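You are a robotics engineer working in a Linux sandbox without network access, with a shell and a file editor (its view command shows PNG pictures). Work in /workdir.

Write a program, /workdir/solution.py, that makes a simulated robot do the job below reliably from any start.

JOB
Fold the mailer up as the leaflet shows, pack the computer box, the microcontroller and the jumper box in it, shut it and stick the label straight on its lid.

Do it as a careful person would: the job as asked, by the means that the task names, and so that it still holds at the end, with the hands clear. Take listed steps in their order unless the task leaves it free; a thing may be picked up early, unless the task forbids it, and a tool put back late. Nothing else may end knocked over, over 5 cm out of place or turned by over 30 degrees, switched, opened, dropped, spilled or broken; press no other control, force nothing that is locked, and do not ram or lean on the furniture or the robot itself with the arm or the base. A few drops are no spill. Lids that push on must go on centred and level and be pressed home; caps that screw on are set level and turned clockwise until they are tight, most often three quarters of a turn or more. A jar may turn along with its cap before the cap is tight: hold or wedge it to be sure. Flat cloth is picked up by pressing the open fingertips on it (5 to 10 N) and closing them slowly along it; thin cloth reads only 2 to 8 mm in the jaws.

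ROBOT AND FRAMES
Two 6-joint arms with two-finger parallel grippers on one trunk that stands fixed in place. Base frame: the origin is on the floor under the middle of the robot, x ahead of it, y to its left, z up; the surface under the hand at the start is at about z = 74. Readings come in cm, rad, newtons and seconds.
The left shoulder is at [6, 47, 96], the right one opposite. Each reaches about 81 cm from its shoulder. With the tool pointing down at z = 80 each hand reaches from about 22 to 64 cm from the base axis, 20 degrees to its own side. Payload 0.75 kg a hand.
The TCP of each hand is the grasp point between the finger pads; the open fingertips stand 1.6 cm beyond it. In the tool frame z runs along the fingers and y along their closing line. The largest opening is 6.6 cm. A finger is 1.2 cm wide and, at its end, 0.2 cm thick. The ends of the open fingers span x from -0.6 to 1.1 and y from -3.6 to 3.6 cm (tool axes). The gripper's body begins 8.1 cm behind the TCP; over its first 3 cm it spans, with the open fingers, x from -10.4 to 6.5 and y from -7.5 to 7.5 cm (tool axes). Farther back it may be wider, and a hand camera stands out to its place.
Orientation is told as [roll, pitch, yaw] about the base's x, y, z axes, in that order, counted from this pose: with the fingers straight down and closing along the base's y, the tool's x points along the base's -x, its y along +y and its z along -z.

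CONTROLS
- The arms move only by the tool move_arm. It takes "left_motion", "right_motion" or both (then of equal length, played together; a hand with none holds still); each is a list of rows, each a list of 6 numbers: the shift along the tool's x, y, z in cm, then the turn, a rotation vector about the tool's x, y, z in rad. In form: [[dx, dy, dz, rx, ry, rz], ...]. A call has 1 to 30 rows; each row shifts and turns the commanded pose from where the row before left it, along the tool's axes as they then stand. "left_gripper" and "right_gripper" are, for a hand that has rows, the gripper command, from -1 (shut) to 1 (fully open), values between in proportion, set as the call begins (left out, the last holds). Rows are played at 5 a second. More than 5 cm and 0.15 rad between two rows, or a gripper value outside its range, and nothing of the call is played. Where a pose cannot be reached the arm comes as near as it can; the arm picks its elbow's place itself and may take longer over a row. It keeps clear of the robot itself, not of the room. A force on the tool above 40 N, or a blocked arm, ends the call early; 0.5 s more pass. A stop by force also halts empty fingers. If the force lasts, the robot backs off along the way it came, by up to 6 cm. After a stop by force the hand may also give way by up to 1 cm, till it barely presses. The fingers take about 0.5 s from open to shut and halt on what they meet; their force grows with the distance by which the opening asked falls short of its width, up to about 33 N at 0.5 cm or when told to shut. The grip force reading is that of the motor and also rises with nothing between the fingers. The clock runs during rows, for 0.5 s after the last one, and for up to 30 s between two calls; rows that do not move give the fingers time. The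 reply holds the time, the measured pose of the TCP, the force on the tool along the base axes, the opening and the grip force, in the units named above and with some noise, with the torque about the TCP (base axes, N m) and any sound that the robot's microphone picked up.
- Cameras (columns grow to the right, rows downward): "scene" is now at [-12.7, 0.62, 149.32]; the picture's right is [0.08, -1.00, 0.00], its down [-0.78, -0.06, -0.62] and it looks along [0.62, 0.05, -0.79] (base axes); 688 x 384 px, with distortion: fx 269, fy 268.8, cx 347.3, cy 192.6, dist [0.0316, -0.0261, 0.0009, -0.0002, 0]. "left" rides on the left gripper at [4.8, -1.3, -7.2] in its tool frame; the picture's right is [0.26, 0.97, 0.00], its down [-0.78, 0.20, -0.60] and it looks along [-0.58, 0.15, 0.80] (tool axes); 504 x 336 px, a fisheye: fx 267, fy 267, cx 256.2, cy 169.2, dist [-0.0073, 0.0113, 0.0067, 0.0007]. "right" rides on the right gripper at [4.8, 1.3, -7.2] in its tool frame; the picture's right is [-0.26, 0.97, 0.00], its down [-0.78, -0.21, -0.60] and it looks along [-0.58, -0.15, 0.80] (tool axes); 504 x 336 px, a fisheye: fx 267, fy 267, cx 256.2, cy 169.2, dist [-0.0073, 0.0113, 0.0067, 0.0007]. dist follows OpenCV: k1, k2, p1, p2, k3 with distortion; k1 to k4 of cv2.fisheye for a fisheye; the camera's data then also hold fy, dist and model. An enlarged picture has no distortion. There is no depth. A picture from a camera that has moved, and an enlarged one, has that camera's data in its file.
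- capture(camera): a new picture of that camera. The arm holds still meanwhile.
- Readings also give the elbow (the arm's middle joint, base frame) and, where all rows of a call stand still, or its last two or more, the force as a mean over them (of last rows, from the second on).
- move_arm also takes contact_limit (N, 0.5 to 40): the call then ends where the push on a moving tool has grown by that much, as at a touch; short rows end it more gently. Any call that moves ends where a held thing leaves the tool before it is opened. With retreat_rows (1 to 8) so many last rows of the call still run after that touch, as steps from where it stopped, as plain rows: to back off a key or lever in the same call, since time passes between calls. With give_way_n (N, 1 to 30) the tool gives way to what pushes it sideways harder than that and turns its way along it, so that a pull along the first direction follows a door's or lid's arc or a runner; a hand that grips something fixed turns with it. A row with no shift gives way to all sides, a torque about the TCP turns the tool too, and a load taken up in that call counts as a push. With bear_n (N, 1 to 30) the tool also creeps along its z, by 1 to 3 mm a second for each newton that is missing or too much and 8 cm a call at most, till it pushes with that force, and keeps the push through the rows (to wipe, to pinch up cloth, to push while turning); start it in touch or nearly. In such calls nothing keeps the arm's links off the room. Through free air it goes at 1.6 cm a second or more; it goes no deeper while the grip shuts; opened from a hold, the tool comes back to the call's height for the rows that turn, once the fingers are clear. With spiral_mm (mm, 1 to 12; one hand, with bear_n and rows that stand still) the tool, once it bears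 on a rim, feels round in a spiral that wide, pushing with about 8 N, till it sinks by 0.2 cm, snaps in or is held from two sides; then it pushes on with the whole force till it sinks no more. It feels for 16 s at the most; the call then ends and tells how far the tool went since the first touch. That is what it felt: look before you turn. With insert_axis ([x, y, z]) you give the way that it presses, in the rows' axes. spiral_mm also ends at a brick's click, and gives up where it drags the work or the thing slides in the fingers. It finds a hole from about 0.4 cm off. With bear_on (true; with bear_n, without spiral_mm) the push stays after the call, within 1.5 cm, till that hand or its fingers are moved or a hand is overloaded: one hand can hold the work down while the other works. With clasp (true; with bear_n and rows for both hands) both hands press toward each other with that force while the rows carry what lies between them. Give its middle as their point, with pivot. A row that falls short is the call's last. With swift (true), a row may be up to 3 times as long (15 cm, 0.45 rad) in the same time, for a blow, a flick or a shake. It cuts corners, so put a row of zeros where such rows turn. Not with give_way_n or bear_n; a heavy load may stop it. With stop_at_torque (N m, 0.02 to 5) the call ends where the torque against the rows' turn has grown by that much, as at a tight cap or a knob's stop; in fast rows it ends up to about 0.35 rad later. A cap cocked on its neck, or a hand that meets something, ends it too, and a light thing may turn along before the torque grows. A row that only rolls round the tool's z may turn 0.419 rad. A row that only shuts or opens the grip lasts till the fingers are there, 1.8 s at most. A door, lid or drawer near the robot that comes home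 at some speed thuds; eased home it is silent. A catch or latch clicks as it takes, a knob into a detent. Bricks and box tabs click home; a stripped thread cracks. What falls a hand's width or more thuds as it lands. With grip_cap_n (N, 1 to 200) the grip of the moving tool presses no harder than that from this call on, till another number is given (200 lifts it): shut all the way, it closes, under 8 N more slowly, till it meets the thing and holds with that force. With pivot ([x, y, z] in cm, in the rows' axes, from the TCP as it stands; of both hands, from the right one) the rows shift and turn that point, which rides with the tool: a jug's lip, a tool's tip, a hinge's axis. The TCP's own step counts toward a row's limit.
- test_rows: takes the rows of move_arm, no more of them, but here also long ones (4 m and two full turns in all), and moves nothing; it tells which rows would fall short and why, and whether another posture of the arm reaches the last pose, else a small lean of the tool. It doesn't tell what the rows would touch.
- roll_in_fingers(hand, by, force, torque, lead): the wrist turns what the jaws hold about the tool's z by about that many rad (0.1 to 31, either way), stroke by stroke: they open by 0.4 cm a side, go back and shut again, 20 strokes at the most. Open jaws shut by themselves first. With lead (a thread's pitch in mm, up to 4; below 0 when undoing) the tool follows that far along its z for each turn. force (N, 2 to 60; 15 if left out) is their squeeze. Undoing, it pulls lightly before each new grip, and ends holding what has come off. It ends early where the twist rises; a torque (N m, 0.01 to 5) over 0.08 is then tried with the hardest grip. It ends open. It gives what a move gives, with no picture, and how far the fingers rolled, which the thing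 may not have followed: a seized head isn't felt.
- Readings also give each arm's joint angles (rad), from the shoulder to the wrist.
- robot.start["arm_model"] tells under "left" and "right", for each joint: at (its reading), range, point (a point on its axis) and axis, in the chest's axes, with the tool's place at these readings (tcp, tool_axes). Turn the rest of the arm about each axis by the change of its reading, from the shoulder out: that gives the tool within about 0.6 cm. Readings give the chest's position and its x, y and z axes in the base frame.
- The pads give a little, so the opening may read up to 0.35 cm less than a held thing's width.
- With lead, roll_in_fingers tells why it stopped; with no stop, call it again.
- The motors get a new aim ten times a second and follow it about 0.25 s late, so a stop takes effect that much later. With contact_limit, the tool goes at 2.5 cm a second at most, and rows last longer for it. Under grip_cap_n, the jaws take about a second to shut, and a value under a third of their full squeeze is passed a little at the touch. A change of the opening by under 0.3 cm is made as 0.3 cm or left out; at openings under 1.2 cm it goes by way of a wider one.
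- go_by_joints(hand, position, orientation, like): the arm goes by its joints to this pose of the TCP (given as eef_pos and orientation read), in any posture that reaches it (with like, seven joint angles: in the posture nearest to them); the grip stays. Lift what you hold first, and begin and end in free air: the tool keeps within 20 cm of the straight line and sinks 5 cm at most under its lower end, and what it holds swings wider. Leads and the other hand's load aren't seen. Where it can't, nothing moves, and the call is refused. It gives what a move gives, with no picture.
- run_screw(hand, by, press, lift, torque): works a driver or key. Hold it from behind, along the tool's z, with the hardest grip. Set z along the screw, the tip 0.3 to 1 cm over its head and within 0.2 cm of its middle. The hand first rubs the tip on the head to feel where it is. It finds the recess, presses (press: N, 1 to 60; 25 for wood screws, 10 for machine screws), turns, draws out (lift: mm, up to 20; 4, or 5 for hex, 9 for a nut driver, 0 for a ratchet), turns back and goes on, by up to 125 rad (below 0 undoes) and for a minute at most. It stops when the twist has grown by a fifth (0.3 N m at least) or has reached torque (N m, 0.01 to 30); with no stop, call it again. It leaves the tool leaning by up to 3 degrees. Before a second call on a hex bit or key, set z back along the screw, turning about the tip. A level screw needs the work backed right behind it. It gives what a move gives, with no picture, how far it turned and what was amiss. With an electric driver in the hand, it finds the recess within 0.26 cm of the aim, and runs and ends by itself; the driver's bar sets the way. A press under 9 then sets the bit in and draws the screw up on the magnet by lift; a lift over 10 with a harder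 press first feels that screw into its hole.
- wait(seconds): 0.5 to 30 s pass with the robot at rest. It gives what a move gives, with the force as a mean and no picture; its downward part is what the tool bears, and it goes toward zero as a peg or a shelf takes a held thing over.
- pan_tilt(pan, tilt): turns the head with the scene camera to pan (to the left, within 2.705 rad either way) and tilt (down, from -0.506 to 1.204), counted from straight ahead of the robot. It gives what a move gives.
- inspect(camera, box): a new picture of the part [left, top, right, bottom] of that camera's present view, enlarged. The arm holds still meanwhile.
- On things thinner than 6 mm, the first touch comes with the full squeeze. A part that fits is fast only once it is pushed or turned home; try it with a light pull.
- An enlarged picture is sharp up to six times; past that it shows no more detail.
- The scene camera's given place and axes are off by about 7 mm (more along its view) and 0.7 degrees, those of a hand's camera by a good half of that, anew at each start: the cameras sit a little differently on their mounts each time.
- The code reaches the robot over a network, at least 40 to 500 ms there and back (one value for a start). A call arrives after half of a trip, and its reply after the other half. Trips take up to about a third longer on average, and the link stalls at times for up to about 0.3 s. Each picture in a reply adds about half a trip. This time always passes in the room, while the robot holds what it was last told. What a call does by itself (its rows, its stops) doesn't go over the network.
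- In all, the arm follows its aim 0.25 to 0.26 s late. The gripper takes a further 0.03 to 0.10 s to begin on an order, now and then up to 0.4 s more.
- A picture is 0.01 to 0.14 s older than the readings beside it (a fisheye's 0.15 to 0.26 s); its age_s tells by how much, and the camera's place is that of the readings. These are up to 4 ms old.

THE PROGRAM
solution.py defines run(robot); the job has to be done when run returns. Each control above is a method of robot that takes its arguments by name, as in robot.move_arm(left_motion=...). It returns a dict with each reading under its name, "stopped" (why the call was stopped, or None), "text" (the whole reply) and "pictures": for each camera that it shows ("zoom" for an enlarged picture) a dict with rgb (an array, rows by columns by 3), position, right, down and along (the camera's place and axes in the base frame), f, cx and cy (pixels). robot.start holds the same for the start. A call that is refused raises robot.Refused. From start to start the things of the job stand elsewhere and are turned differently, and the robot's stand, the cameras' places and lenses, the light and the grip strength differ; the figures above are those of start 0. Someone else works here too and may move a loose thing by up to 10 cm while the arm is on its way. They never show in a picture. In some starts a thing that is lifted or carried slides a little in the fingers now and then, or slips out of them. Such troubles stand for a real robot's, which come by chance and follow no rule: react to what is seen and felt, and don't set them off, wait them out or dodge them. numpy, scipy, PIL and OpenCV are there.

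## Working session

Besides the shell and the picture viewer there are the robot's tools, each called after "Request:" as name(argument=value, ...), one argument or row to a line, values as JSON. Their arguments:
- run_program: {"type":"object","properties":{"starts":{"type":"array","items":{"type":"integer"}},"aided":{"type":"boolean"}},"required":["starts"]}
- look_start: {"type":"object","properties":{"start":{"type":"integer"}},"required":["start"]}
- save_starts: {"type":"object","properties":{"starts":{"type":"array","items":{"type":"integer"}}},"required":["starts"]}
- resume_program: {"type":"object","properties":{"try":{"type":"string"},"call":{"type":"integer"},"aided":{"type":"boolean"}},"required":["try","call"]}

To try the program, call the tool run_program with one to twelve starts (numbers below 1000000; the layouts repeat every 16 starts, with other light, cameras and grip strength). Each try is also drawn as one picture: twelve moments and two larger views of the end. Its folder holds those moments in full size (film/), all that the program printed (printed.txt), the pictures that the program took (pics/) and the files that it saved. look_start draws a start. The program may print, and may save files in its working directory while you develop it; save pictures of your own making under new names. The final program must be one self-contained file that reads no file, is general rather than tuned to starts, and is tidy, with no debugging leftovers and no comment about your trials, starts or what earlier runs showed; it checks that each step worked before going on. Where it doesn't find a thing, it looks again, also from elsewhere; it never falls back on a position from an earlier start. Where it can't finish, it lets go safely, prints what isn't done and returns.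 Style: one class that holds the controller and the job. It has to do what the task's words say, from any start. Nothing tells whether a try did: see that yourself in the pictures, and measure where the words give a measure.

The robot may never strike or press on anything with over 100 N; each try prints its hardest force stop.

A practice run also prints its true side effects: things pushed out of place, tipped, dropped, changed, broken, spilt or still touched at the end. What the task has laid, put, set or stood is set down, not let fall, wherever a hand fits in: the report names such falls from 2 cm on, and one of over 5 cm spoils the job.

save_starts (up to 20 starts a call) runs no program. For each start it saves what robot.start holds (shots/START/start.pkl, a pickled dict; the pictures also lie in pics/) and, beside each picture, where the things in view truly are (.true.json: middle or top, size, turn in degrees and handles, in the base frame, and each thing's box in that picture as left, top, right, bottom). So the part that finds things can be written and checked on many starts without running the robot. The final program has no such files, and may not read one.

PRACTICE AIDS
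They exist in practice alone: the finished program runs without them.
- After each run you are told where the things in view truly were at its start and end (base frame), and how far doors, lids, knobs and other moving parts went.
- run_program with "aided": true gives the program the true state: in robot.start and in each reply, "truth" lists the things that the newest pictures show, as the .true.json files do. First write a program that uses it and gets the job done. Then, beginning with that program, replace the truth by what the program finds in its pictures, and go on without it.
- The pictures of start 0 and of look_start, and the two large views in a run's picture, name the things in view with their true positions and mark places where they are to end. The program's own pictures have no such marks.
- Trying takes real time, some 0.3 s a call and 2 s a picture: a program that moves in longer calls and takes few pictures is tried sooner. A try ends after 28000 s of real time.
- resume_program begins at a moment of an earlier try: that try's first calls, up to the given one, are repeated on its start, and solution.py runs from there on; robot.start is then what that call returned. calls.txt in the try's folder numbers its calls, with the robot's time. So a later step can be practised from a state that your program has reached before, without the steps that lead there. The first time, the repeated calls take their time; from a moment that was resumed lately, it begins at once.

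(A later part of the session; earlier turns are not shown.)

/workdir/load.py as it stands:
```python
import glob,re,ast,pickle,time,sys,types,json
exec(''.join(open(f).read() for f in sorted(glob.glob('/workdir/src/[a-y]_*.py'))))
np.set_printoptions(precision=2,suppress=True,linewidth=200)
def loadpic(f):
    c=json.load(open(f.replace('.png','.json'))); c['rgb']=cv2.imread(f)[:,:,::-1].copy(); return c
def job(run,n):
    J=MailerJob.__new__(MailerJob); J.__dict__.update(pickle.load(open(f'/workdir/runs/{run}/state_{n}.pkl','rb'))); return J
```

```bash
cd /workdir; cat src/f_fold.py src/g_pack.py
```

```text
    # ---- folding ----

    def prise(self, h, x, edge, length, top, steps):
        """Lift a flat flap by the friction of one fingertip against its cut edge. Returns the table's height as felt."""
        out, by, R = vec(0, h, 0), vec(0.35, 3.45 * h, 1.5), lean(-90 * h, 8, -90 * h)
        rim = vec(x, edge * h, 0)
        self.travel(h, self.way(rim + 1.2 * out + 3 * UP, R, by=by), 6.6)
        self.move({h: [self.way(rim + 0.8 * out + 0.5 * UP, R, by=by), self.way(rim + 0.8 * out, R, -3 * UP, by)]}, speed=5, rest=1)
        table = float(np.clip(self.tip(h, by)[2], -0.4, 0.5))

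        def at(angle, squeeze=0, down=0, gap=0):
            spoke = cosd(angle) * out + sind(angle) * UP
            return self.way(rim - length * out + (length + gap) * spoke + table * UP, R, -squeeze * spoke - down * UP, by)

        self.move({h: [at(0, *forces) for forces in ((4, 3), (6, 2.5), (8, 2), (10, 2), (10, 2), (10, 2))]}, speed=4)
        self.move({h: [at(a, np.interp(a, [30, top], [10, 6])) for a in np.linspace(0, top, steps)]}, speed=5)
        self.move({h: [at(top), at(top, gap=2)]}, speed=10)
        return table

    def lift_ear(self, end):
        """Bend a left ear up a little, so that a finger gets under it."""
        self.pin(RIGHT, [((8 if end == BACK else -6, -3), lean(90, tilt, 90)) for tilt in (25, 15, 35, 45)], 0.5, 17)
        self.lean_on({RIGHT: vec(0, 3, -17)})
        table = self.prise(LEFT, 8.3 if end == BACK else -7.6, 13.65, 5.15, 55, 17)
        self.angles['ear', end, LEFT] = 25
        self.unpin(RIGHT)
        return table

    def raise_wall(self, end, table):
        """Take an end wall by its left ear and bend it so far over that it springs back to upright.

        Returns False, with nothing bent, if the fingers miss the ear."""
        if end == BACK:
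            self.pin(RIGHT, [((x, -5), lean(azimuth, 41, 180)) for x in (-2.5, -1.7) for azimuth in (77, 84, 91, 98)], 4.5, 16)
            keys = [(0, 48, 0), (30, 42, 10), (55, 30, 20), (75, 10, 28), (88, -8, 30), (112, -25, 30), (150, -30, 30)]
        else:
            self.pin(RIGHT, [((2.6, y), lean(0, 14, 180)) for y in (-4.5, -7, -9.5, -12)], 5, 16)
            keys = [(0, 48, -15), (30, 48, 5), (55, 34, 28), (75, 14, 42), (88, -4, 45), (100, -8, 45), (124, -24, 42), (150, -32, 40)]
        keys = np.array(keys, float).T

        def at(wall, along=0, inward=0):
            ear, slant = np.interp(wall, keys[0], keys[1]), np.interp(wall, keys[0], keys[2])
            R = about('y', -end * wall) @ about('x', ear) @ about('z', -end * slant) @ lean(-90, 90, -90)
            point = folded(('ear', end, LEFT), (10.3 * end, 9.9, CARD / 2), {('wall', end): wall, ('ear', end, LEFT): ear})
            push = along * vec(-end * sind(wall), 0, cosd(wall)) - inward * vec(end * cosd(wall), 0, sind(wall))
            return self.way(point + table * UP, R, push, vec(0.35, 0, 1.5))

        def under(y, z, width=4.4):
            R = about('x', keys[1, 0]) @ about('z', -end * keys[2, 0]) @ lean(-90, 90, -90)
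            return self.way((10.1 * end, y, table + z), R, by=vec(0.35, width / 2, 1.5))

        self.travel(LEFT, under(15.2, 3.5), 4.4, bend=-end)
        self.move({LEFT: [under(14.6, 0.75), under(12, 0.75), under(9.9, 0.8)]}, speed=5)
        self.move({LEFT: under(9.7, 1.0, 2.2)}, speed=4, grip={LEFT: 2.2})
        self.move({LEFT: at(0)}, speed=2, rest=2, grip={LEFT: 0}, grip_cap_n=25)
        if self.width(LEFT) < 0.08:
            self.move({LEFT: [under(11, 1.5), under(15.2, 3.5)]}, grip={LEFT: 4.4}, grip_cap_n=200)
            self.unpin(RIGHT)
            return False
        self.move({LEFT: [at(*step) for step in ((10, 1), (20, 2), (30, 2.3), (42, 2.6), (55, 3), (65, 3.3, 1), (75, 3.6, 2),
                                                 (82, 3.9, 3), (88, 4.1, 4), (100, 4.7, 7), (110, 5.3, 10))]}, speed=4, rest=1)
        self.unpin(RIGHT, vec(0, 0, 1.5), vec(0, -13, 5))
        self.move({LEFT: [at(124, 6.5, 8.5), at(135, 8.5, 8), at(148, 11, 7)]}, speed=4, rest=1)
        self.call('wait', seconds=15)
        self.move({LEFT: [at(*step) for step in ((135, 4.5, 6), (124, 3, 6), (112, 2.2, 6), (100, 1.2, 5), (88, 0.3, 2), (86,))]}, speed=8)
        self.move({LEFT: at(86)}, grip={LEFT: 3}, rest=1, grip_cap_n=200)
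        self.move({LEFT: self.goal_way(LEFT, -7 * at(86)[1][:, 2])})
        self.angles.update({('wall', end): 86, ('ear', end, LEFT): 0})
        return True

    def hold_floor(self, h, brace=False):
        """Hold the mailer down by its floor. To brace, the hand also keeps both end walls from leaning inward."""
        x, width = (-1.3, 4.4) if brace else (-2, 0)
        spots = [(4.7, 0), (4.4, 10)] if self.is_locked(h) else [(5.8, 8), (5.8, 18)]
        self.pin(h, [((x, y * h), lean(-90 * h, tilt, 180)) for y, tilt in spots], width, 14)

    def draw_ear(self, h):
        """Reach over a back ear's upper edge and draw the ear out from under the lid's wing."""
        panel = 'ear', BACK, h
        first, (azimuth, tilt, roll) = self.angles.get(panel, 0), (-65, 55, -25) if h == LEFT else (35, 50, -15)

        def at(angle, gap=0.3, height=4.2, force=0):
            point, deeper = (folded(panel, (5.67 + height, 12.2 * h, z), {**self.angles, panel: angle}) for z in (-gap, 1 - gap))
            return self.way(point, lean(azimuth, tilt - np.interp(angle, [40, 100], [0, 6]), roll), force * (deeper - point))

        self.travel(h, at(first, -2.5, 9), 0)
        self.move({h: [at(first, 0.6, 6.7), at(first, 1.3)]}, speed=5)
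        self.move({h: [at(angle, 0.3, 4.2 + angle / 200, angle / 70) for angle in np.linspace(first, 102, 9)]}, speed=5, rest=8)
        self.move({h: [at(75, 0.5, 4.8), at(60, 0.8, 5), at(60, 0.8, 9)]})
        self.angles[panel] = 48

    def fold_ear(self, h, end):
        """Push an ear in, so far that it springs back to square."""
        panel, by = ('ear', end, h), vec(-0.15 if end == BACK else 0.9, 0, 1.6)
        first = min(self.angles.get(panel, 0) - 5, 45)

        def at(angle, force=1, reach=3.7, gap=0.2):
            early = np.interp(angle, [0, 80] if end == FRONT else [45, 110], [1, 0])

            def point(gap, angle):
                return folded(panel, (end * (7.8 + 1.7 * early), (8.5 + reach) * h, -gap), {**self.angles, panel: angle})

            lead = angle + np.interp(angle, [90, 140], [0, 25])
            push = force * np.interp(angle, [0, 60, 125, 146], [0, 1.2, 2, 4.5]) * (point(0, lead) - point(1, lead))
            if end == FRONT:
                return self.way(point(gap + 0.8 * early, angle), lean(-90 * h, 50 - 42 * early, -90 * h), push, by)
            return self.way(point(gap, angle), lean(-90 * h, np.interp(angle, [100, 135], [44, 49]), -90 * h), push, by)

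        entry = at(first, 0, 3.7, 2.0 if end == FRONT else 1.3)
        self.travel(h, (entry[0] + (4 * UP if end == FRONT else -4.5 * entry[1][:, 2]), entry[1]), 0)
        self.move({h: entry})
        self.move({h: [at(angle) for angle in np.linspace(first, 146, 11)]}, speed=6, rest=1)
        self.call('wait', seconds=10)
        self.move({h: [at(angle, 0) for angle in (120, 95, 80)] + [at(80, 0, 4.5, 3)]}, speed=10)
        self.angles[panel] = 90

    def raise_side(self, h):
        """Get a finger under a side panel and stand its outer wall up."""
        table = self.prise(h, 0, 21.95, 6.5, 80, 22)
        self.angles.update({('top', h): 5, ('inner', h): 30})
        by, R = vec(0.35, 3.4 * h, 1.5), lean(-90 * h, 50, -90 * h)

        def at(outer, tilt, force=2.2, gap=0.1, along=1.4):
            angles = {('outer', h): outer, ('top', h): 7, ('inner', h): 30}
            return self.way(folded(('inner', h), (0, (15.83 + along) * h, -gap), angles), lean(-90 * h, tilt, -90 * h),
                            force * vec(0, -h * sind(outer + 15), cosd(outer + 15)), by)

        self.travel(h, self.way((0, 24 * h, 4.5), R, by=by), 6.6)
        self.move({h: [self.way((0, y * h, table + z), R, by=by) for y, z in ((23.2, 1.9), (21.5, 0.9), (17.4, 0.65))]}, speed=6)
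        self.move({h: [at(*step) for step in ((5, 50), (15, 48), (30, 42), (45, 34), (60, 26), (75, 18), (88, 12))]}, speed=5, rest=1)
        self.move({h: [at(70, 18, 0), at(50, 22, 0, 0.3), at(35, 22, 0, 0.6), at(35, 22, 0, 1.5, 8)]}, speed=9)
        self.angles['outer', h] = 40

    def wall_point(self, end, angle, height, y, gap):
        return folded(('wall', end), (end * (5.67 + height), y, CARD / 2 - gap), {('wall', end): angle})

    def right_wall(self, h, end, top):
        """Push an end wall upright again, which its ear has levered outward."""
        def front(angle, height=5.0, force=0):
            return self.way(self.wall_point(FRONT, angle, height, 6.3 * h, 0.9), lean(-90 * h, 16, -90 * h), (force, 0, 0))

        def back(angle, y=10.5, gap=0.75):
            return self.way(self.wall_point(BACK, angle, 11.3, y * h, gap), lean(-90 * h, 55, -90 * h))

        first = min(self.angles['wall', end], 78)
        if end == FRONT:
            self.travel(h, front(first - 16, 9.5), 0)
            self.move({h: front(first - 16, 6)})
            self.move({h: [front(first), front(top - 4, force=2)]}, speed=5, rest=4)
            self.move({h: [front(68, 6), front(68, 10)]})
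        else:
            self.travel(h, back(first - 7, 16, 1.5), 0)
            self.move({h: back(first - 7, 10.5, 1.5)})
            self.move({h: [back(first + 5), back(88), back(top)]}, speed=6, rest=4)
            self.move({h: [back(85), back(74), back(74, 17)]})
        self.angles['wall', end] = 85

    def roll_side(self, h):
        """Roll a raised side over the ears, pinch it flat and press its tabs into the slots. Returns whether both clicked."""
        x, clicks = -1, self.clicks

        def at(outer, top, inner, along=1.2, force=0, tilt=55, twist=0, width=5.4, gap=0.1, inward=0):
            angles = {('outer', h): outer, ('top', h): top, ('inner', h): inner}
            point, deeper = (folded(('inner', h), (x, (15.83 + along) * h, z), angles) for z in (-gap, 1 - gap))
            normal = (deeper - point) * [1, (deeper - point)[1] * h < 0, 1]
            return self.way(point, lean(-90 * h, tilt, -90 * h) @ about('y', twist), force * normal - vec(0, h * inward, 0),
                            vec(0.35, -h * width / 2, 1.5))

        def astride(z, force=0, y=8.5, tilt=0):
            return self.way((x, y * h, z), lean(-90 * h, tilt, -90 * h) @ about('y', -25), -force * UP, vec(0.35, 0, 1.5))

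        self.travel(h, at(40, 4, 30, 8, tilt=40, gap=4), 5.4)
        self.move({h: at(40, 4, 28, gap=1.5)})
        self.move({h: [at(48, 4, 30, force=1), at(62, 5, 32, force=1.5), at(76, 6, 33, force=2), at(90, 8, 35, force=3)]}, speed=5, rest=1)
        self.move({h: [at(90, 15, 42, force=7), at(90, 28, 48, force=11), at(90, 45, 52, force=13, inward=1),
                       at(90, 62, 54, force=13, tilt=45, inward=1)]}, speed=1.5, rest=2)
        self.move({h: at(90, 55, 45, tilt=45, gap=0.4, inward=1.5)}, speed=4)
        widths = [4.8, 5.0, 5.0, 4.3, 3.0, 1.8]
        ways = [at(90, 55, 48, 3, 0, 35, -12, 4.8, 0.3, 2), at(90, 62, 55, 3.7, 3, 29, -15, 5.0, 0, 2),
                at(90, 72, 60, 4.6, 3, 21, -21, 5.0, 0, 2), at(90, 80, 66, 5.3, 3, 11, -25, 4.3, 0, 2),
                astride(1.8, y=7.6, tilt=4), astride(1.9, -1, 8.2)]
        for q, way, width in zip(self.past_straight_wrist(h, ways), ways, widths):
            self.glide(h, q, way[2], grip={h: width}, grip_cap_n=12)
        for _ in range(3):
            self.move({h: astride(2.0, -2)}, rest=4, grip={h: 0}, grip_cap_n=12)
            self.move({h: astride(2.0)}, rest=2, grip={h: 0}, grip_cap_n=200)
            if self.width(h) < 1.15:
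                self.move({h: [astride(1.9, 12), astride(1.7, 19)]}, speed=1, rest=3)
            self.move({h: astride(2.0)})
            if self.clicks - clicks >= 2:
                break
            self.move({h: astride(2.0)}, grip={h: self.width(h) + 0.7})
        self.move({h: astride(2.0)}, grip={h: 2.5}, rest=2)
        self.move({h: astride(8.5)})
        locked = self.clicks - clicks >= 2
        self.angles.update({('outer', h): 90, ('top', h): 90, ('inner', h): 90, ('wall', BACK): 88, ('wall', FRONT): 88} if locked else
                           {('outer', h): 52, ('top', h): 50, ('inner', h): 58})
        return locked

    def seat_side(self, h):
        """Press the top of a locked side wall level."""
        def at(z, force=0):
            return self.way((-1, 8.1 * h, z), lean(-90 * h, 0, -90 * h) @ about('y', -25), -force * UP, vec(0.35, 0, 1.6))

        self.move({h: at(8.5)}, grip={h: 0}, rest=2)
        self.move({h: [at(7.3), at(6.9, 3), at(6.8, 14)]}, speed=3, rest=2)
        self.move({h: [at(6.9), at(9)]})

    # ---- moving the goods ----

    def plan_carry(self, name, target, side=0):
        """The hand, the half turn and the two tilts with which a thing can be taken and set down at a target, or None."""
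        best, source = (-np.inf, None), self.things.pop(name)
        hands = (LEFT, RIGHT) if source[1] > self.place[1] else (RIGHT, LEFT)
        for askew, h, tilt, flip in itertools.product((0, 12, -12, 22, -22), hands, (16, 22, 27), (0, 180)):
            take, put = ([self.holding(name, pose, up, tilt, turn) for up in (0, 7)]
                         for pose, turn in ((source + (0, 0, 0, flip), askew), (target, side)))
            score = min(self.clearance(h, take, 6.6, True), self.clearance(h, put, SIZES[name][1] + 0.6, True) + 1.5)
            best = max(best, (score - abs(askew) / 20, (h, flip, tilt, askew)), key=lambda option: option[0])
            if best[0] > 1.2 - abs(askew) / 20:
                break
        self.things[name] = source
        return best[1]

    def holding(self, name, pose, up, tilt, side=0, force=0):
        """A waypoint that has a thing between the fingers whose lowest edge is `up` above a pose (x, y, z, yaw)."""
        R = about('z', pose[3]) @ about('x', side) @ lean(0, tilt, 180)
        return self.spot(pose[:3] + (GRIP_HEIGHT + up + abs(sind(side)) * SIZES[name][1] / 2) * UP, R, -force * UP)

    def carry(self, name, target, side=0, height=8):
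        """Take a thing by its long sides and set it down at a pose, tipped sideways if the hand needs the room."""
        plan = self.plan_carry(name, target, side)
        if plan is None:
            raise Setback(f'the {name} is out of reach')
        (h, flip, tilt, askew), size, source = plan, vec(*SIZES[name]), self.things.pop(name)

        def take(up):
            return self.holding(name, source + (0, 0, 0, flip), up, tilt, askew)

        def put(up, force=0):
            return self.holding(name, target, up, tilt, side, force)

        def check():
            if abs(self.width(h) - size[1] + 0.12) > 0.5:
                self.move({h: self.goal_way(h)}, rest=2, grip={h: 6.6}, grip_cap_n=200)
                self.move({h: self.goal_way(h, 6 * UP)})
                raise Setback(f'the {name} is not in the hand')

        self.travel(h, take(5), min(6.6, size[1] + 2))
        source = self.fit_thing(self.hand_view(h), name, source)
        if source is None:
            raise Setback(f'the {name} is no longer where it was')
        self.move({h: [take(2), take(0)]}, speed=6, rest=1)
        self.move({h: take(0)}, rest=4, grip={h: 0}, grip_cap_n=22)
        check()
        self.move({h: take(min(height, 4))}, speed=6, carrying=True)
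        check()
        load = np.mgrid[-1:1:5j, -1:1:3j, 0:2:2j].reshape(3, -1).T * size / 2 - GRIP_HEIGHT * UP
        self.travel(h, put(height), load=load @ lean(0, tilt, 180) + TIP)
        check()
        self.move({h: [put(1), put(0.3)]}, speed=5, carrying=True)
        self.move({h: put(0, 1)}, speed=2, rest=1, carrying=True)
        self.move({h: put(0)}, rest=2, grip={h: size[1] + 0.6}, grip_cap_n=200)
        self.move({h: [put(2), put(height + 1)]}, speed=8)

    def is_packed(self, name):
        """Whether enough of a thing's colour shows in the mailer's opening."""
        rim = self.to_world([(x, y, RIM) for x, y in ((5.5, 8), (-5.5, 8), (-5.5, -8), (5.5, -8))])
        cam = self.scene_view(rim, 3)
        tint, lit = self.tint(cam, name)
        opening = cv2.fillPoly(np.zeros(tint.shape, np.uint8), [np.int32(project(cam, rim))], 1) > 0
        share = ((tint > TINTS[name][1]) * lit)[opening].mean()
        return share * 11 * 16 > 0.3 * SIZES[name][0] * SIZES[name][1]
```

```bash
cd /workdir; cat src/h_shut.py src/i_label.py src/j_job.py src/z_run.py
```

```text
    # ---- shutting ----

    def hold_goods(self, h):
        """Hold the packed mailer down through the box that lies on top."""
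        x, y, z, _ = SLOTS['jumper box']
        self.pin(h, [((x - 1.6, y + 0.6 * h), about('x', -h * out) @ lean(0, 10, 180)) for out in (0, 10, 20, 28)], 0, 16, z + SIZES['jumper box'][2])

    def hold_wall(self, h):
        """Hold the mailer down by the top of a side wall, from outside the lid's way."""
        self.pin(h, [((-0.5, 7.9 * h), lean(-90 * h, tilt, -90 * h)) for tilt in (56, 48)], 0, 14, RIM)

    def crease_tuck(self):
        """Take the tuck from the side and bend it over, no farther than it has to go later: its spring holds the lid."""
        def at(angle, inset=0):
            point = folded('tuck', (27.2, 5.4 + inset, CARD / 2), {**self.angles, 'tuck': angle})
            return self.way(point, about('y', -angle) @ lean(-90, 62, 180), by=vec(0.35, 0, 1.5))

        self.travel(LEFT, at(0, 5), 4)
        self.move({LEFT: at(0)}, speed=7)
        self.move({LEFT: at(0)}, rest=4, grip={LEFT: 0}, grip_cap_n=25)
        if self.width(LEFT) < 0.08:
            self.move({LEFT: [at(0), at(0), at(0, 6)]}, grip={LEFT: 4}, grip_cap_n=200)
            raise Setback('the tuck is not in the hand')
        self.move({LEFT: [at(angle) for angle in np.linspace(0, 100, 9)]}, rest=2)
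        self.move({LEFT: [at(angle) for angle in (85, 68, 50)]})
        self.move({LEFT: at(50)}, rest=1, grip={LEFT: 2.5}, grip_cap_n=200)
        self.move({LEFT: at(50, 6)}, speed=10)
        self.angles['tuck'] = 48

    def fold_wing(self, h):
        """Push a wing in, so far that it springs back to square."""
        panel = 'wing', h
        first = min(self.angles.get(panel, 0), 30)

        def at(angle, force=1, gap=0.2, reach=4.0):
            def point(gap, angle):
                return folded(panel, (16.6, (7.64 + reach) * h, -gap), {**self.angles, panel: angle})

            lead = angle + np.interp(angle, [90, 140], [0, 22])
            push = force * np.interp(angle, [0, 20, 60, 125, 158], [0, 2, 2.5, 3, 6]) * (point(0, lead) - point(1, lead))
            return self.way(point(gap, angle), lean(-90 * h, np.interp(angle, [0, 100], [45, 68]), -90 * h), push, vec(-0.15, 0, 1.6))

        self.travel(h, at(first, 0, 3, 9), 0)
        self.move({h: at(first, 0, 3)})
        self.move({h: [at(angle) for angle in np.linspace(first, 158, 12)]}, speed=6, rest=1)
        self.call('wait', seconds=10)
        self.move({h: [at(angle, 0) for angle in (125, 100, 80)] + [at(80, 0, 4)]}, speed=10)
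        self.angles[panel] = 90

    def shut_lid(self):
        """With one finger on the tuck and one on the lid, lead the tuck in behind the front wall, then press the lid down."""
        def face(panel, x, lid, tuck):
            angles = {**self.angles, 'lid': lid, 'tuck': tuck}
            point, deeper = (folded(panel, (x, 0, z), angles) for z in (0, 1))
            return point, deeper - point

        def axes(lid, tilt):
            return about('x', np.interp(lid, [0, 62], [-42, -12])) @ lean(0, tilt, 90)

        def on_tuck(lid, tuck, tilt, width, along=4.0, gap=0):
            point, inward = face('tuck', 23 + along, lid, tuck)
            push = (tuck - 50) / 19 * inward + np.interp(lid, [12, 30], [0, 1.8]) * face('lid', 20, lid, tuck)[1]
            return self.way(point - gap * inward, axes(lid, tilt), push, vec(0.7, -width / 2 - 0.05, 1.6))

        def on_lid(lid, tilt, along, force=2, gap=0):
            point, inward = face('lid', 11.97 + along, lid, 90)
            return self.way(point - gap * inward, axes(lid, tilt), force * inward, vec(0.7, 2.45, 1.6))

        self.travel(LEFT, on_tuck(0, 50, -7, 6, gap=3), 6)
        self.move({LEFT: on_tuck(0, 50, -7, 6, gap=1)})
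        self.move({LEFT: [on_tuck(*step, 6) for step in ((0, 55, -8), (5, 75, -12), (12, 95, -10))]}, speed=4)
        self.move({LEFT: on_tuck(14, 97, -8, 4.7)}, grip={LEFT: 4.7}, speed=2, rest=1)
        self.move({LEFT: [on_tuck(*step, 4.7) for step in ((20, 100, -3), (30, 104, 5), (48, 110, 17))]}, speed=4)
        self.move({LEFT: [on_tuck(*step, 4.7) for step in ((55, 112, 22), (62, 113, 26))]}, speed=3)
        self.move({LEFT: on_tuck(71, 110, 26, 4.7, 3.8)}, speed=3)
        self.move({LEFT: [on_lid(74, 18, 8.2), on_lid(77, 10, 9.3)]}, speed=3)
        self.move({LEFT: [on_lid(84, 8, 9.3), on_lid(90, 8, 9.3, 3), on_lid(92, 8, 9.3, 5)]}, speed=3, rest=1)
        self.call('wait', seconds=20)
        self.move({LEFT: [on_lid(90, 8, 9.3, 0), on_lid(90, 8, 9.3, 0, 5)]}, speed=6)
        self.angles.update({'lid': 90, 'tuck': 90})

    # ---- labelling ----

    def label_hold(self, middle, yaw, bend, shift=(0, 0, 0)):
        """A waypoint that has the near right corner of a level label in the jaws, bent up by an angle."""
        (x, y, slant), turn = self.label_grip, about('z', yaw)
        R = turn @ about('x', -bend) @ about('z', -slant) @ lean(90, 90, 90)
        return self.spot(middle + turn @ (vec(x, y, 0) + shift), R, by=vec(0.35, 0, 1.5))

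    def peel_label(self):
        """Pinch the label by its free corner and peel it off the feeder from that end."""
        pose, self.label_grip = self.things.pop('label'), vec(*LABEL_GRIP)

        def at(bend, *shift):
            return self.label_hold(pose[:3], pose[3] + 90, bend, shift or (0, 0, 0))

        self.travel(RIGHT, at(45, -1.5, -3, 3.5), 2.6)
        pose = self.fit_thing(self.hand_view(RIGHT), 'label', pose)
        if pose is None:
            raise Setback('the label is no longer where it was')
        self.move({RIGHT: [at(45, -0.7, -1.2, 1.2), at(45)]}, speed=4, rest=1)
        self.move({RIGHT: at(45)}, rest=4, grip={RIGHT: 0}, grip_cap_n=200)
        self.move({RIGHT: [at(40, 0, 0.1, 1), at(34, 0, 0.5, 2.5), at(30, 0, 1.1, 5)]}, speed=2.5, carrying=True)
        self.move({RIGHT: at(30, -2, 1.5, 9)}, speed=6, carrying=True)

    def see_held_label(self):
        """Measure how the label sits in the jaws. Returns whether it is there."""
        p, R = self.pose(RIGHT)
        pinch, jaws = p + R @ vec(0.35, 0, 1.5), R @ lean(90, 90, 90).T

        def shape(v):
            flat = corners('label', vec(-v[0], -v[1], 0, 90))[:4]
            return [pinch + flat @ (jaws @ about('z', v[2]) @ about('x', -v[3])).T]

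        start = np.r_[self.label_grip, 6]
        cam = self.scene_view(shape(start)[0], 3)
        fits = [self.fit_shape(cam, 'label', shape, start + (0, 0, turn, 0), vec(0.5, 0.5, 10, 3), (1, 0.5, 0.25, 0.2), 0.2)
                for turn in (-12, -4, 4)]
        values, share = max(fits, key=lambda fit: fit[1])
        if share > 0.5:
            self.label_grip = values[:3]
        return share > 0.5

    def lay_label(self):
        """Lay the label on the lid from its free end, press it down and draw the fingers out."""
        def at(*shift):
            return self.label_hold(self.to_world((*LABEL_PLACE, RIM - 0.15)), self.place[2], 30, shift)

        def dabs(*places):
            return [self.way((LABEL_PLACE[0], LABEL_PLACE[1] + y, RIM + z), lean(-90, 25, -90), -force * UP)
                    for y in places for z, force in ((0.8, 0), (0, 5), (0, 5), (0.8, 0))]

        self.travel(RIGHT, at(0, 1.1, 9), load=np.zeros((1, 3)))
        self.move({RIGHT: at(0, 1.1, 6)}, speed=5, rest=2, carrying=True)
        if not self.see_held_label():
            self.move({RIGHT: at(0, -4, 9)}, grip={RIGHT: 2.6})
            raise Setback('the label is not in the hand')
        self.move({RIGHT: at(0, 1.2, 5.6)}, speed=3, rest=2, carrying=True)
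        self.move({RIGHT: [at(0, 1.2, 4), at(0, 0.6, 2.4), at(0, 0.15, 0.9)]}, speed=2, rest=1, carrying=True)
        self.travel(LEFT, (dabs(3.7)[0][0] + 3 * UP, dabs(3.7)[0][1]), 0)
        self.move({LEFT: dabs(3.7, 2.2, 0.7)[:-1]}, speed=3)
        self.move({RIGHT: at(0, 0.15, 0.9)}, grip={RIGHT: 0.8}, rest=2)
        self.move({RIGHT: [at(-0.3, -1.2, 1.2), at(-1, -3, 1.9)]}, speed=2)
        self.move({RIGHT: at(-1, -8, 8)})
        self.move({LEFT: dabs(0.7, -0.8, -2.3, -3.7)[3:]}, speed=3)
        self.move({LEFT: self.goal_way(LEFT, 5 * UP)})

    def label_is_on(self):
        """Whether the label shows flat and straight on the lid."""
        pose = vec(*self.to_world((*LABEL_PLACE, RIM - 0.15)), self.place[2] + 90)
        found = self.fit_thing(self.scene_view(corners('label', pose), 4), 'label', pose)
        return found is not None and abs(found[3] - pose[3]) < 8

    # ---- the job ----

    def persist(self, step, *arguments, tries=3):
        """Do a step, and after a setback clear the hands and do it again."""
        for attempt in range(tries):
            try:
                return step(*arguments)
            except (Setback, self.robot.Refused) as trouble:
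                print(f'setback: {trouble}')
                if attempt == tries - 1:
                    raise
                self.clear_hands()

    def clear_hands(self):
        """Let go of whatever the hands pinch or press on and take them away."""
        for h in NAME:
            try:
                self.lean_on({h: 0 * UP})
                self.move({h: self.goal_way(h)}, rest=2, grip={h: min(6.6, self.width(h) + 1.2)}, grip_cap_n=200)
                if self.tip(h)[2] < 15:
                    self.move({h: self.goal_way(h, 3 * UP - 4 * self.pose(h)[1][:, 2])})
            except (Setback, self.robot.Refused):
                self.resync(h)
            try:
                self.park(h)
            except (Setback, self.robot.Refused):
                self.jump(h, vec(30, 30 * h, 100), DOWN)

    def survey(self):
        self.calibrate()
        for name in ITEMS + ['label']:
            self.find(name)
        self.find_strip()
        self.choose_work_place()

    def move_aside(self, name):
        if name not in self.things or self.parking_spot(name) is not None:
            self.find(name)
            spot = self.parking_spot(name)
            if spot is not None:
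                self.carry(name, spot, height=2.8)
                self.find(name)

    def stand_wall(self, end):
        ear, wall = ('ear', end, LEFT), ('wall', end)
        for lifted in (end, -end):
            if not self.angles.get(('wall', lifted)) and self.angles.get(('ear', lifted, LEFT), 0) < 9:
                self.settle()
                self.table[lifted] = self.lift_ear(lifted)
        self.settle({ear: (0, 40)})
        if not self.angles.get(wall) and not self.raise_wall(end, self.table[end]):
            self.angles[ear] = 0
            raise Setback('the fingers missed an ear')
        self.settle({wall: (0, 100), ear: (-30, 30)}, slack=9)
        if self.angles[wall] < 60:
            self.angles.update({wall: 0, ear: 0})
            raise Setback('an end wall did not stay up')

    def turn_ears_in(self, h):
        ears = [('ear', end, h) for end in (BACK, FRONT)]
        doubtful = {('wall', BACK): (60, 95), ears[0]: (-45, 100), ears[1]: (0, 0)}
        self.settle(doubtful)
        for _ in range(3):
            self.hold_floor(-h, brace=not self.is_locked(-h))
            if self.angles[ears[0]] < 28:
                self.draw_ear(h)
            for ear in ears:
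                if self.angles[ear] < 77:
                    self.fold_ear(h, ear[1])
            self.unpin(-h, 9 * UP)
            self.settle(doubtful, slack=1.5)
            if min(self.angles[ear] for ear in ears) >= 77:
                return
        raise Setback('the ears did not stay in')

    def stand_side(self, h):
        doubtful = {('outer', h): (0, 60), ('inner', h): (0, 60)}
        self.settle(doubtful, slack=1.5)
        if self.angles['outer', h] < 20:
            self.hold_floor(-h)
            self.raise_side(h)
            self.unpin(-h, 9 * UP)
            self.settle(doubtful, slack=9)
        if self.angles['outer', h] < 20:
            raise Setback('a side panel did not come up')

    def lock_side(self, h):
        self.settle(slack=9)
        self.hold_floor(-h)
        for top in (99, 103, 107):
            leaning = [end for end in (FRONT, BACK) if self.angles['wall', end] < 82]
            for end in leaning:
                self.right_wall(h, end, top)
            if leaning:
                self.park(h)
                self.locate({('wall', BACK): (60, 95)})
        if not self.roll_side(h):
            raise Setback('the tabs of a side did not click into their slots')
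        self.seat_side(h)
        self.park(h)
        self.unpin(-h, 10 * UP)

    def pack(self, name):
        self.settle(slack=2.5)
        if name not in self.things and self.is_packed(name):
            return
        self.find(name)
        x, y, z, side = SLOTS[name]
        self.carry(name, vec(*self.to_world((x, y, z)), self.place[2]), side)
        self.settle(slack=9)
        if not self.is_packed(name):
            raise Setback(f'the {name} is not in the mailer')

    def turn_wing_in(self, h):
        self.settle({('wing', h): (-30, 100)}, slack=1.5)
        self.hold_goods(-h)
        self.fold_wing(h)
        self.park(h)
        self.unpin(-h, 7 * UP)
        self.settle({('wing', h): (0, 100)}, slack=9)
        if self.angles['wing', h] < 75:
            raise Setback('a wing did not stay in')

    def shut(self):
        self.settle(slack=1.5)
        self.hold_wall(RIGHT)
        self.locate()
        if self.angles.get('tuck', 0) < 20:
            self.crease_tuck()
        self.shut_lid()
        self.park(LEFT)
        self.unpin(RIGHT)
        self.settle({'lid': (20, 92), 'tuck': (20, 95)}, slack=9)
        if self.angles['lid'] < 82 or self.angles['tuck'] < 70:
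            raise Setback('the lid did not stay shut')

    def stick_label(self):
        self.settle(slack=2.5)
        self.find('label')
        self.peel_label()
        self.locate()
        self.lay_label()
        self.settle(slack=9)

    def steps(self):
        """The job's steps in order: what each achieves, the method and its arguments."""
        return [('finding the things', self.survey),
                *[(f'moving the {name} out of the way', self.move_aside, name) for name in ITEMS[::-1]],
                ('standing the back wall up', self.stand_wall, BACK), ('standing the front wall up', self.stand_wall, FRONT),
                *[(f'{what} on the {NAME[h]}', step, h) for h in NAME for what, step in (
                    ('folding the ears in', self.turn_ears_in), ('raising the side', self.stand_side), ('locking the side', self.lock_side))],
                *[(f'packing the {name}', self.pack, name) for name in ITEMS],
                *[(f'folding the {NAME[h]} wing', self.turn_wing_in, h) for h in NAME],
                ('shutting the lid', self.shut), ('sticking the label on', self.stick_label)]

    def run(self):
        steps = self.steps()
        for index, (_, step, *arguments) in enumerate(steps):
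            try:
                self.persist(step, *arguments)
            except (Setback, self.robot.Refused):
                self.clear_hands()
                print('Not done:', '; '.join(what for what, *_ in steps[index:]))
                return
        print('The job is done.' if self.label_is_on() else 'Not done: the label does not show straight on the lid.')


def run(robot):
    MailerJob(robot).run()
```

```bash
cd /workdir; cat dev.py exp.py build.py seen.py
```

```text
import pickle, json, builtins, sys, traceback, time
np.set_printoptions(precision=2, suppress=True, linewidth=200)
_LOG=open('log.txt','a')
TELL=('draw_ear','fold_ear','raise_side','right_wall','roll_side','fold_wing','crease_tuck','shut_lid')
def print(*a,end='\n'):
    _LOG.write(' '.join(str(x) for x in a)+end); _LOG.flush()
class Dev(MailerJob):
    watch=()
    def __init__(s,robot,state=None):
        s.n=0; s.T={}; s.x={}
        if state is None: super().__init__(robot)
        else:
            s.angles={}; s.things={}; s.clicks=0
            s.__dict__.update(state); s.robot=robot; s.reading={**state['reading'],**robot.start}
        s.take(s.reading)
    def take(s,o):
        t=o.get('truth')
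        if t:
            for a in (t['things'] if isinstance(t,dict) else t): s.T[a['name']]=dict(a,n=s.n)
    def call(s,control,**k):
        if s.n>=s.x.get('limit',9999): s.mark('limit'); raise KeyboardInterrupt
        o=super().call(control,**k); s.n+=1; s.take(o)
        if control in('move_arm','wait'):
            odd=[l for l in o['text'].split('\n') if not l.startswith(('time_s','left_','right_','chest','head','left joints allow','right joints allow','truth','stops so far'))]
            if odd and control=='move_arm': print('   NOTE',s.n,s.where(),[l[:170] for l in odd])
        return o
    def where(s):
        f=sys._getframe(); out=[]
        while f:
            if f.f_code.co_name not in('where','call','move','run_paths','swing','run','<module>','lean_on') and f.f_locals.get('self') is s: out.append(f'{f.f_code.co_name}:{f.f_lineno}')
            f=f.f_back
        return '<'.join(out[:2])
    def move(s,ways,*a,**k):
        r=super().move(ways,*a,**k); w=s.where()
        if w.split(':')[0] in s.watch:
            for h,x in ways.items(): s.show(w.split('<')[0],(h,),(x[-1] if isinstance(x,list) else x)[3])
            s.peek()
        return r
    def peek(s): s.look((3,0,9),23)
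    def glide(s,h,*a,**k):
        r=super().glide(h,*a,**k); w=s.where()
        if 'roll_side' in s.watch: s.show('glide J'+str(s.joints(h)[3:]),(h,)); s.look((3,0,9),23)
        return r
    def mark(s,tag=''):
        d={k:v for k,v in s.__dict__.items() if k not in('robot','watch')}
        d['reading']={k:v for k,v in s.reading.items() if k not in('pictures','truth')}
        if d['scene']: d['scene']={k:(np.zeros_like(v) if k=='rgb' else v) for k,v in d['scene'].items() if k!='maps'}|{'maps':{}}
        pickle.dump(d,open(f'state_{s.n}.pkl','wb')); print(f'== mark {s.n} {tag} t={s.reading["time_s"]}')
    def show(s,tag='',hands=(1,-1),by=TIP):
        t=f'[{s.n}] {tag}'
        for h in hands:
            p,R=s.pose(h); t+=f' | {NAME[h][0]} tip{s.tip(h,by).round(1)} d{(p-s.forward(h,s.goal[h][0])[0]).round(1)} F{s.force(h).round(0)} w{s.width(h)}'
        print(t)
    def tell(s,tag=''):
        m=s.T.get('mailer')
        if m: print(f'      {tag} M',m['centre'][:2],(m['yaw']+270)%360-180,m.get('tilt') or '',{k[7:].replace('left ','L').replace('right ','R').replace(' wall',''):round(v['now']) for k,v in s.T.items() if 'now' in v and v['n']>=s.n and abs(v['now']-s.x.get(k,0))>1.4})
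        s.x.update({k:v['now'] for k,v in s.T.items() if 'now' in v and abs(v['now']-s.x.get(k,0))>1.4})
    def look(s,p=(3,0,3),r=20,tag=''):
        v=s.scene_view(s.to_world(np.array(p)+np.array([(r,r,0),(-r,-r,0),(r,-r,0),(-r,r,0)])*[0.55,1,1])); s.tell(tag); return v
    def true_place(s,tag=''):
        s.look((3,0,3),22,tag); m=s.T['mailer']; s.place=vec(*m['centre'][:2],(m['yaw']+270)%360-180)
    def true_things(s):
        for k in ITEMS+['label']:
            a=s.T[k]; s.things[k]=vec(*a['centre'][:2],a['foot_top_z'][0],a['yaw'])
        x,y,z,yaw=s.things['label']; yaw=yaw%180-90; s.things['feeder']=vec(x+6*cosd(yaw),y+6*sind(yaw),TABLE,yaw)
    # full-flow logging
    crutch=True
    def true_state(s):
        ang={}
        for p in PANELS:
            if p=='base': continue
            if p=='lid': k='lid'
            elif p=='tuck': k='tuck flap'
            elif p[0]=='wall': k=('back' if p[1]==1 else 'front')+' wall'
            elif p[0]=='ear': k=NAME[p[2]]+(' back' if p[1]==1 else ' front')+' ear'
            else: k=NAME[p[1]]+' '+dict(outer='outer wall',inner='inner wall',top='wall top',wing='lid wing')[p[0]]
            a=s.T.get('mailer '+k)
            if a and a['n']>=s.n: ang[p]=a['now']
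        m=s.T.get('mailer')
        return (vec(*m['centre'][:2],(m['yaw']+270)%360-180) if m and m['n']>=s.n else None),ang
    @staticmethod
    def short(p): return p if isinstance(p,str) else p[0][:3]+''.join({1:'B',-1:'F'}[v] if (p[0] in('wall','ear') and i==0) else {1:'L',-1:'R'}[v] for i,v in enumerate(p[1:]))
    def keep(s,kind,**d):
        with open('seen.pkl','ab') as f: pickle.dump(dict(d,kind=kind,n=s.n,scene_error=s.scene_error,levels=s.card_levels,T={k:v for k,v in s.T.items() if v['n']>=s.n}),f)
    def fit_mailer(s,cam,doubtful):
        t0=time.process_time(); place,angles,share=super().fit_mailer(cam,doubtful); tp,ta=s.true_state()
        s.keep('mailer',place=s.place,angles=dict(s.angles),doubtful=doubtful,tp=tp,ta=ta)
        bad={s.short(p):(round(angles.get(p,0)),round(v)) for p,v in ta.items() if p in doubtful or abs(v-angles.get(p,0))>7}
        err=None if tp is None else (place-tp).round(1)
        print(f'  [{s.n}] locate {place.round(1)} err {err} share {share:.2f}',' '.join(f'{k}:{a}/{b}' for k,(a,b) in bad.items()))
        if s.crutch and tp is not None:
            if (np.abs(err)>(0.7,0.7,3)).any() or share<0.55: print('     BAD place'); place,share=tp,0.9
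            for p in doubtful:
                if p in ta and abs(ta[p]-angles[p])>15: print('     BAD angle',s.short(p)); angles[p]=ta[p]
        return place,angles,share
    def fit_thing(s,cam,name,pose,*a):
        r=super().fit_thing(cam,name,pose,*a); t=s.T.get(name); t=t if t and t['n']>=s.n else None
        s.keep('thing',name=name,pose=pose,cam={k:v for k,v in cam.items() if k not in('rgb','maps')})
        err=None if r is None or not t else vec(*(r[:2]-t['centre'][:2]),(r[3]-t['yaw']+90)%180-90).round(1)
        print(f'  [{s.n}] {name} {"hand" if cam["fisheye"] else "scene"} {None if r is None else r[[0,1,3]].round(1)} err {err}')
        if s.crutch and t and (r is None or (np.abs(err)>(0.5,0.5,5)).any()):
            print('     BAD thing',t['centre'],t['yaw'],t['tilt'])
            if t['tilt']<10 and abs(t['foot_top_z'][0]-pose[2])<0.6 and np.linalg.norm(t['centre'][:2]-pose[:2])<3: r=vec(*t['centre'][:2],pose[2],pose[3]+(t['yaw']-pose[3]+90)%180-90)
        return r
    def is_packed(s,name):
        r=super().is_packed(name); t=s.T.get(name); s.keep('packed',name=name,place=s.place)
        print(f'  [{s.n}] packed {name} {r}',t and t['n']>=s.n and (s.to_mailer(t['centre']).round(1),round(t['yaw']-s.place[2]),t['tilt'])); return r
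    def see_held_label(s):
        s.keep('held0',pose=s.pose(RIGHT)); r=super().see_held_label(); t=s.T.get('label'); s.keep('held',pose=s.pose(RIGHT))
        print(f'  [{s.n}] held label {r}',s.label_grip.round(2),t and (s.to_mailer(t['centre']).round(2),round(t['yaw']+90-s.place[2],1),t['tilt'],t['n'])); return r
    def solve_calibration(s,*a):
        r=super().solve_calibration(*a); m=s.T.get('mailer'); print(f'  [{s.n}] calibration {r:.2f}',s.place.round(1),m and (m['centre'][:2],(m['yaw']+270)%360-180)); return r
    def choose_work_place(s):
        super().choose_work_place(); print('  strip',vec(*s.strip),'work',s.work_place.round(1))
    def clear_hands(s):
        e=sys.exc_info()[1]
        if e: print('     at',' < '.join(f'{f.name}:{f.lineno}' for f in traceback.extract_tb(e.__traceback__)[::-1][:4]))
        if s.T: s.look(tag='setback')
        super().clear_hands()
    def persist(s,step,*a,**k):
        s.mark(f'{step.__name__} {a} cpu={time.process_time():.0f}'); return super().persist(step,*a,tries=s.x.get('tries',3))
    def steps(s): return super().steps()[s.x.get('first',0):s.x.get('last',99)]
    def go(s,first=0,last=99,calls=9999,tries=3):
        s.x.update(first=first,last=last,limit=s.n+calls,tries=tries)
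        try: s.run(); s.mark('end')
        except KeyboardInterrupt: pass
for _n in('slide_mailer','tow_mailer','lift_ear','raise_wall','draw_ear','fold_ear','raise_side','right_wall','roll_side','seat_side','carry','fold_wing','crease_tuck','shut_lid','peel_label','lay_label'):
    def _f(s,*a,_n=_n,**k):
        n=s.n; r=getattr(MailerJob,_n)(s,*a,**k); print(f'  [{n}-{s.n}] {_n}',*[np.round(x,1) if not isinstance(x,str) else x for x in a],'' if r is None else f'-> {r*1:.2f}',end='')
        if _n in TELL: s.look((3,0,6),23)
        else: print()
        return r
    setattr(Dev,_n,_f)
def guarded(f):
    def run(robot):
        try: f(start(robot))
        except Exception: print(traceback.format_exc()[-900:])
    return run
@guarded
def run(c):
    c.go(calls=720,tries=2)
import sys,glob,base64,zlib
src=''.join(open(f).read() for f in sorted(glob.glob('src/[a-y]_*.py')))
if sys.argv[1:2]==['final']:
    open('solution.py','w').write(src+open('src/z_run.py').read()); sys.exit()
sts=[]
for t,n in zip(sys.argv[1::2],sys.argv[2::2]):
    b=base64.b64encode(zlib.compress(open(f'runs/{t}/state_{n}.pkl','rb').read())).decode()
    sts.append(f'pickle.loads(__import__("zlib").decompress(__import__("base64").b64decode("{b}")))')
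s=src+open('dev.py').read()+'\nSTATES=['+','.join(sts)+''']
def start(robot):
    if not STATES: return Dev(robot)
    key=lambda s: abs(s['reading']['time_s']-robot.start['time_s'])+np.abs(np.array(s['reading']['left_eef_pos'])-robot.start['left_eef_pos']).sum()
    return Dev(robot,min(STATES,key=key))
'''+open('exp.py').read()
compile(s,'solution.py','exec'); open('solution.py','w').write(s)
from load import *
import os
def seen(run):
    out=[]
    with open(f'/workdir/runs/{run}/seen.pkl','rb') as f:
        while True:
            try: out.append(pickle.load(f))
            except EOFError: break
    calls=[l.split() for l in open(f'/workdir/runs/{run}/calls.txt')]
    pics=sorted(glob.glob(f'/workdir/runs/{run}/pics/*.png')); pics=[p for p in pics if '/000_' not in p]
    shots=[int(c[0]) for c in calls if c[3] in('capture','inspect')]
    m=dict(zip(shots[-len(pics):],pics))
    for d in out: d['pic']=m.get(d['n']); d['run']=run
    return out
def cam_of(d): return shifted(MailerJob.camera(loadpic(d['pic'])),d['scene_error'])
def montage(ims,cols,f='/workdir/tmp/b.png'):
    h=max(i.shape[0] for i in ims); w=max(i.shape[1] for i in ims); ims=[cv2.copyMakeBorder(i,0,h-i.shape[0],0,w-i.shape[1],0) for i in ims]
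    ims+= [ims[0]*0]*(-len(ims)%cols); cv2.imwrite(f,np.vstack([np.hstack(ims[k:k+cols]) for k in range(0,len(ims),cols)]))
def pic(run,n,crop=(130,560)):
    d=[d for d in seen(run) if d['n']==n][0]; im=cv2.imread(d['pic'])[:,crop[0]:crop[1]].copy(); cv2.putText(im,f'{run} {n}',(3,14),0,0.5,(0,255,0),1); return im
if __name__=='__main__':
    a=sys.argv[1:]; ims=[]
    for x in a:
        if 'start' in x: run=x
        else: ims.append(pic(run,int(x)))
    montage(ims,3)
```

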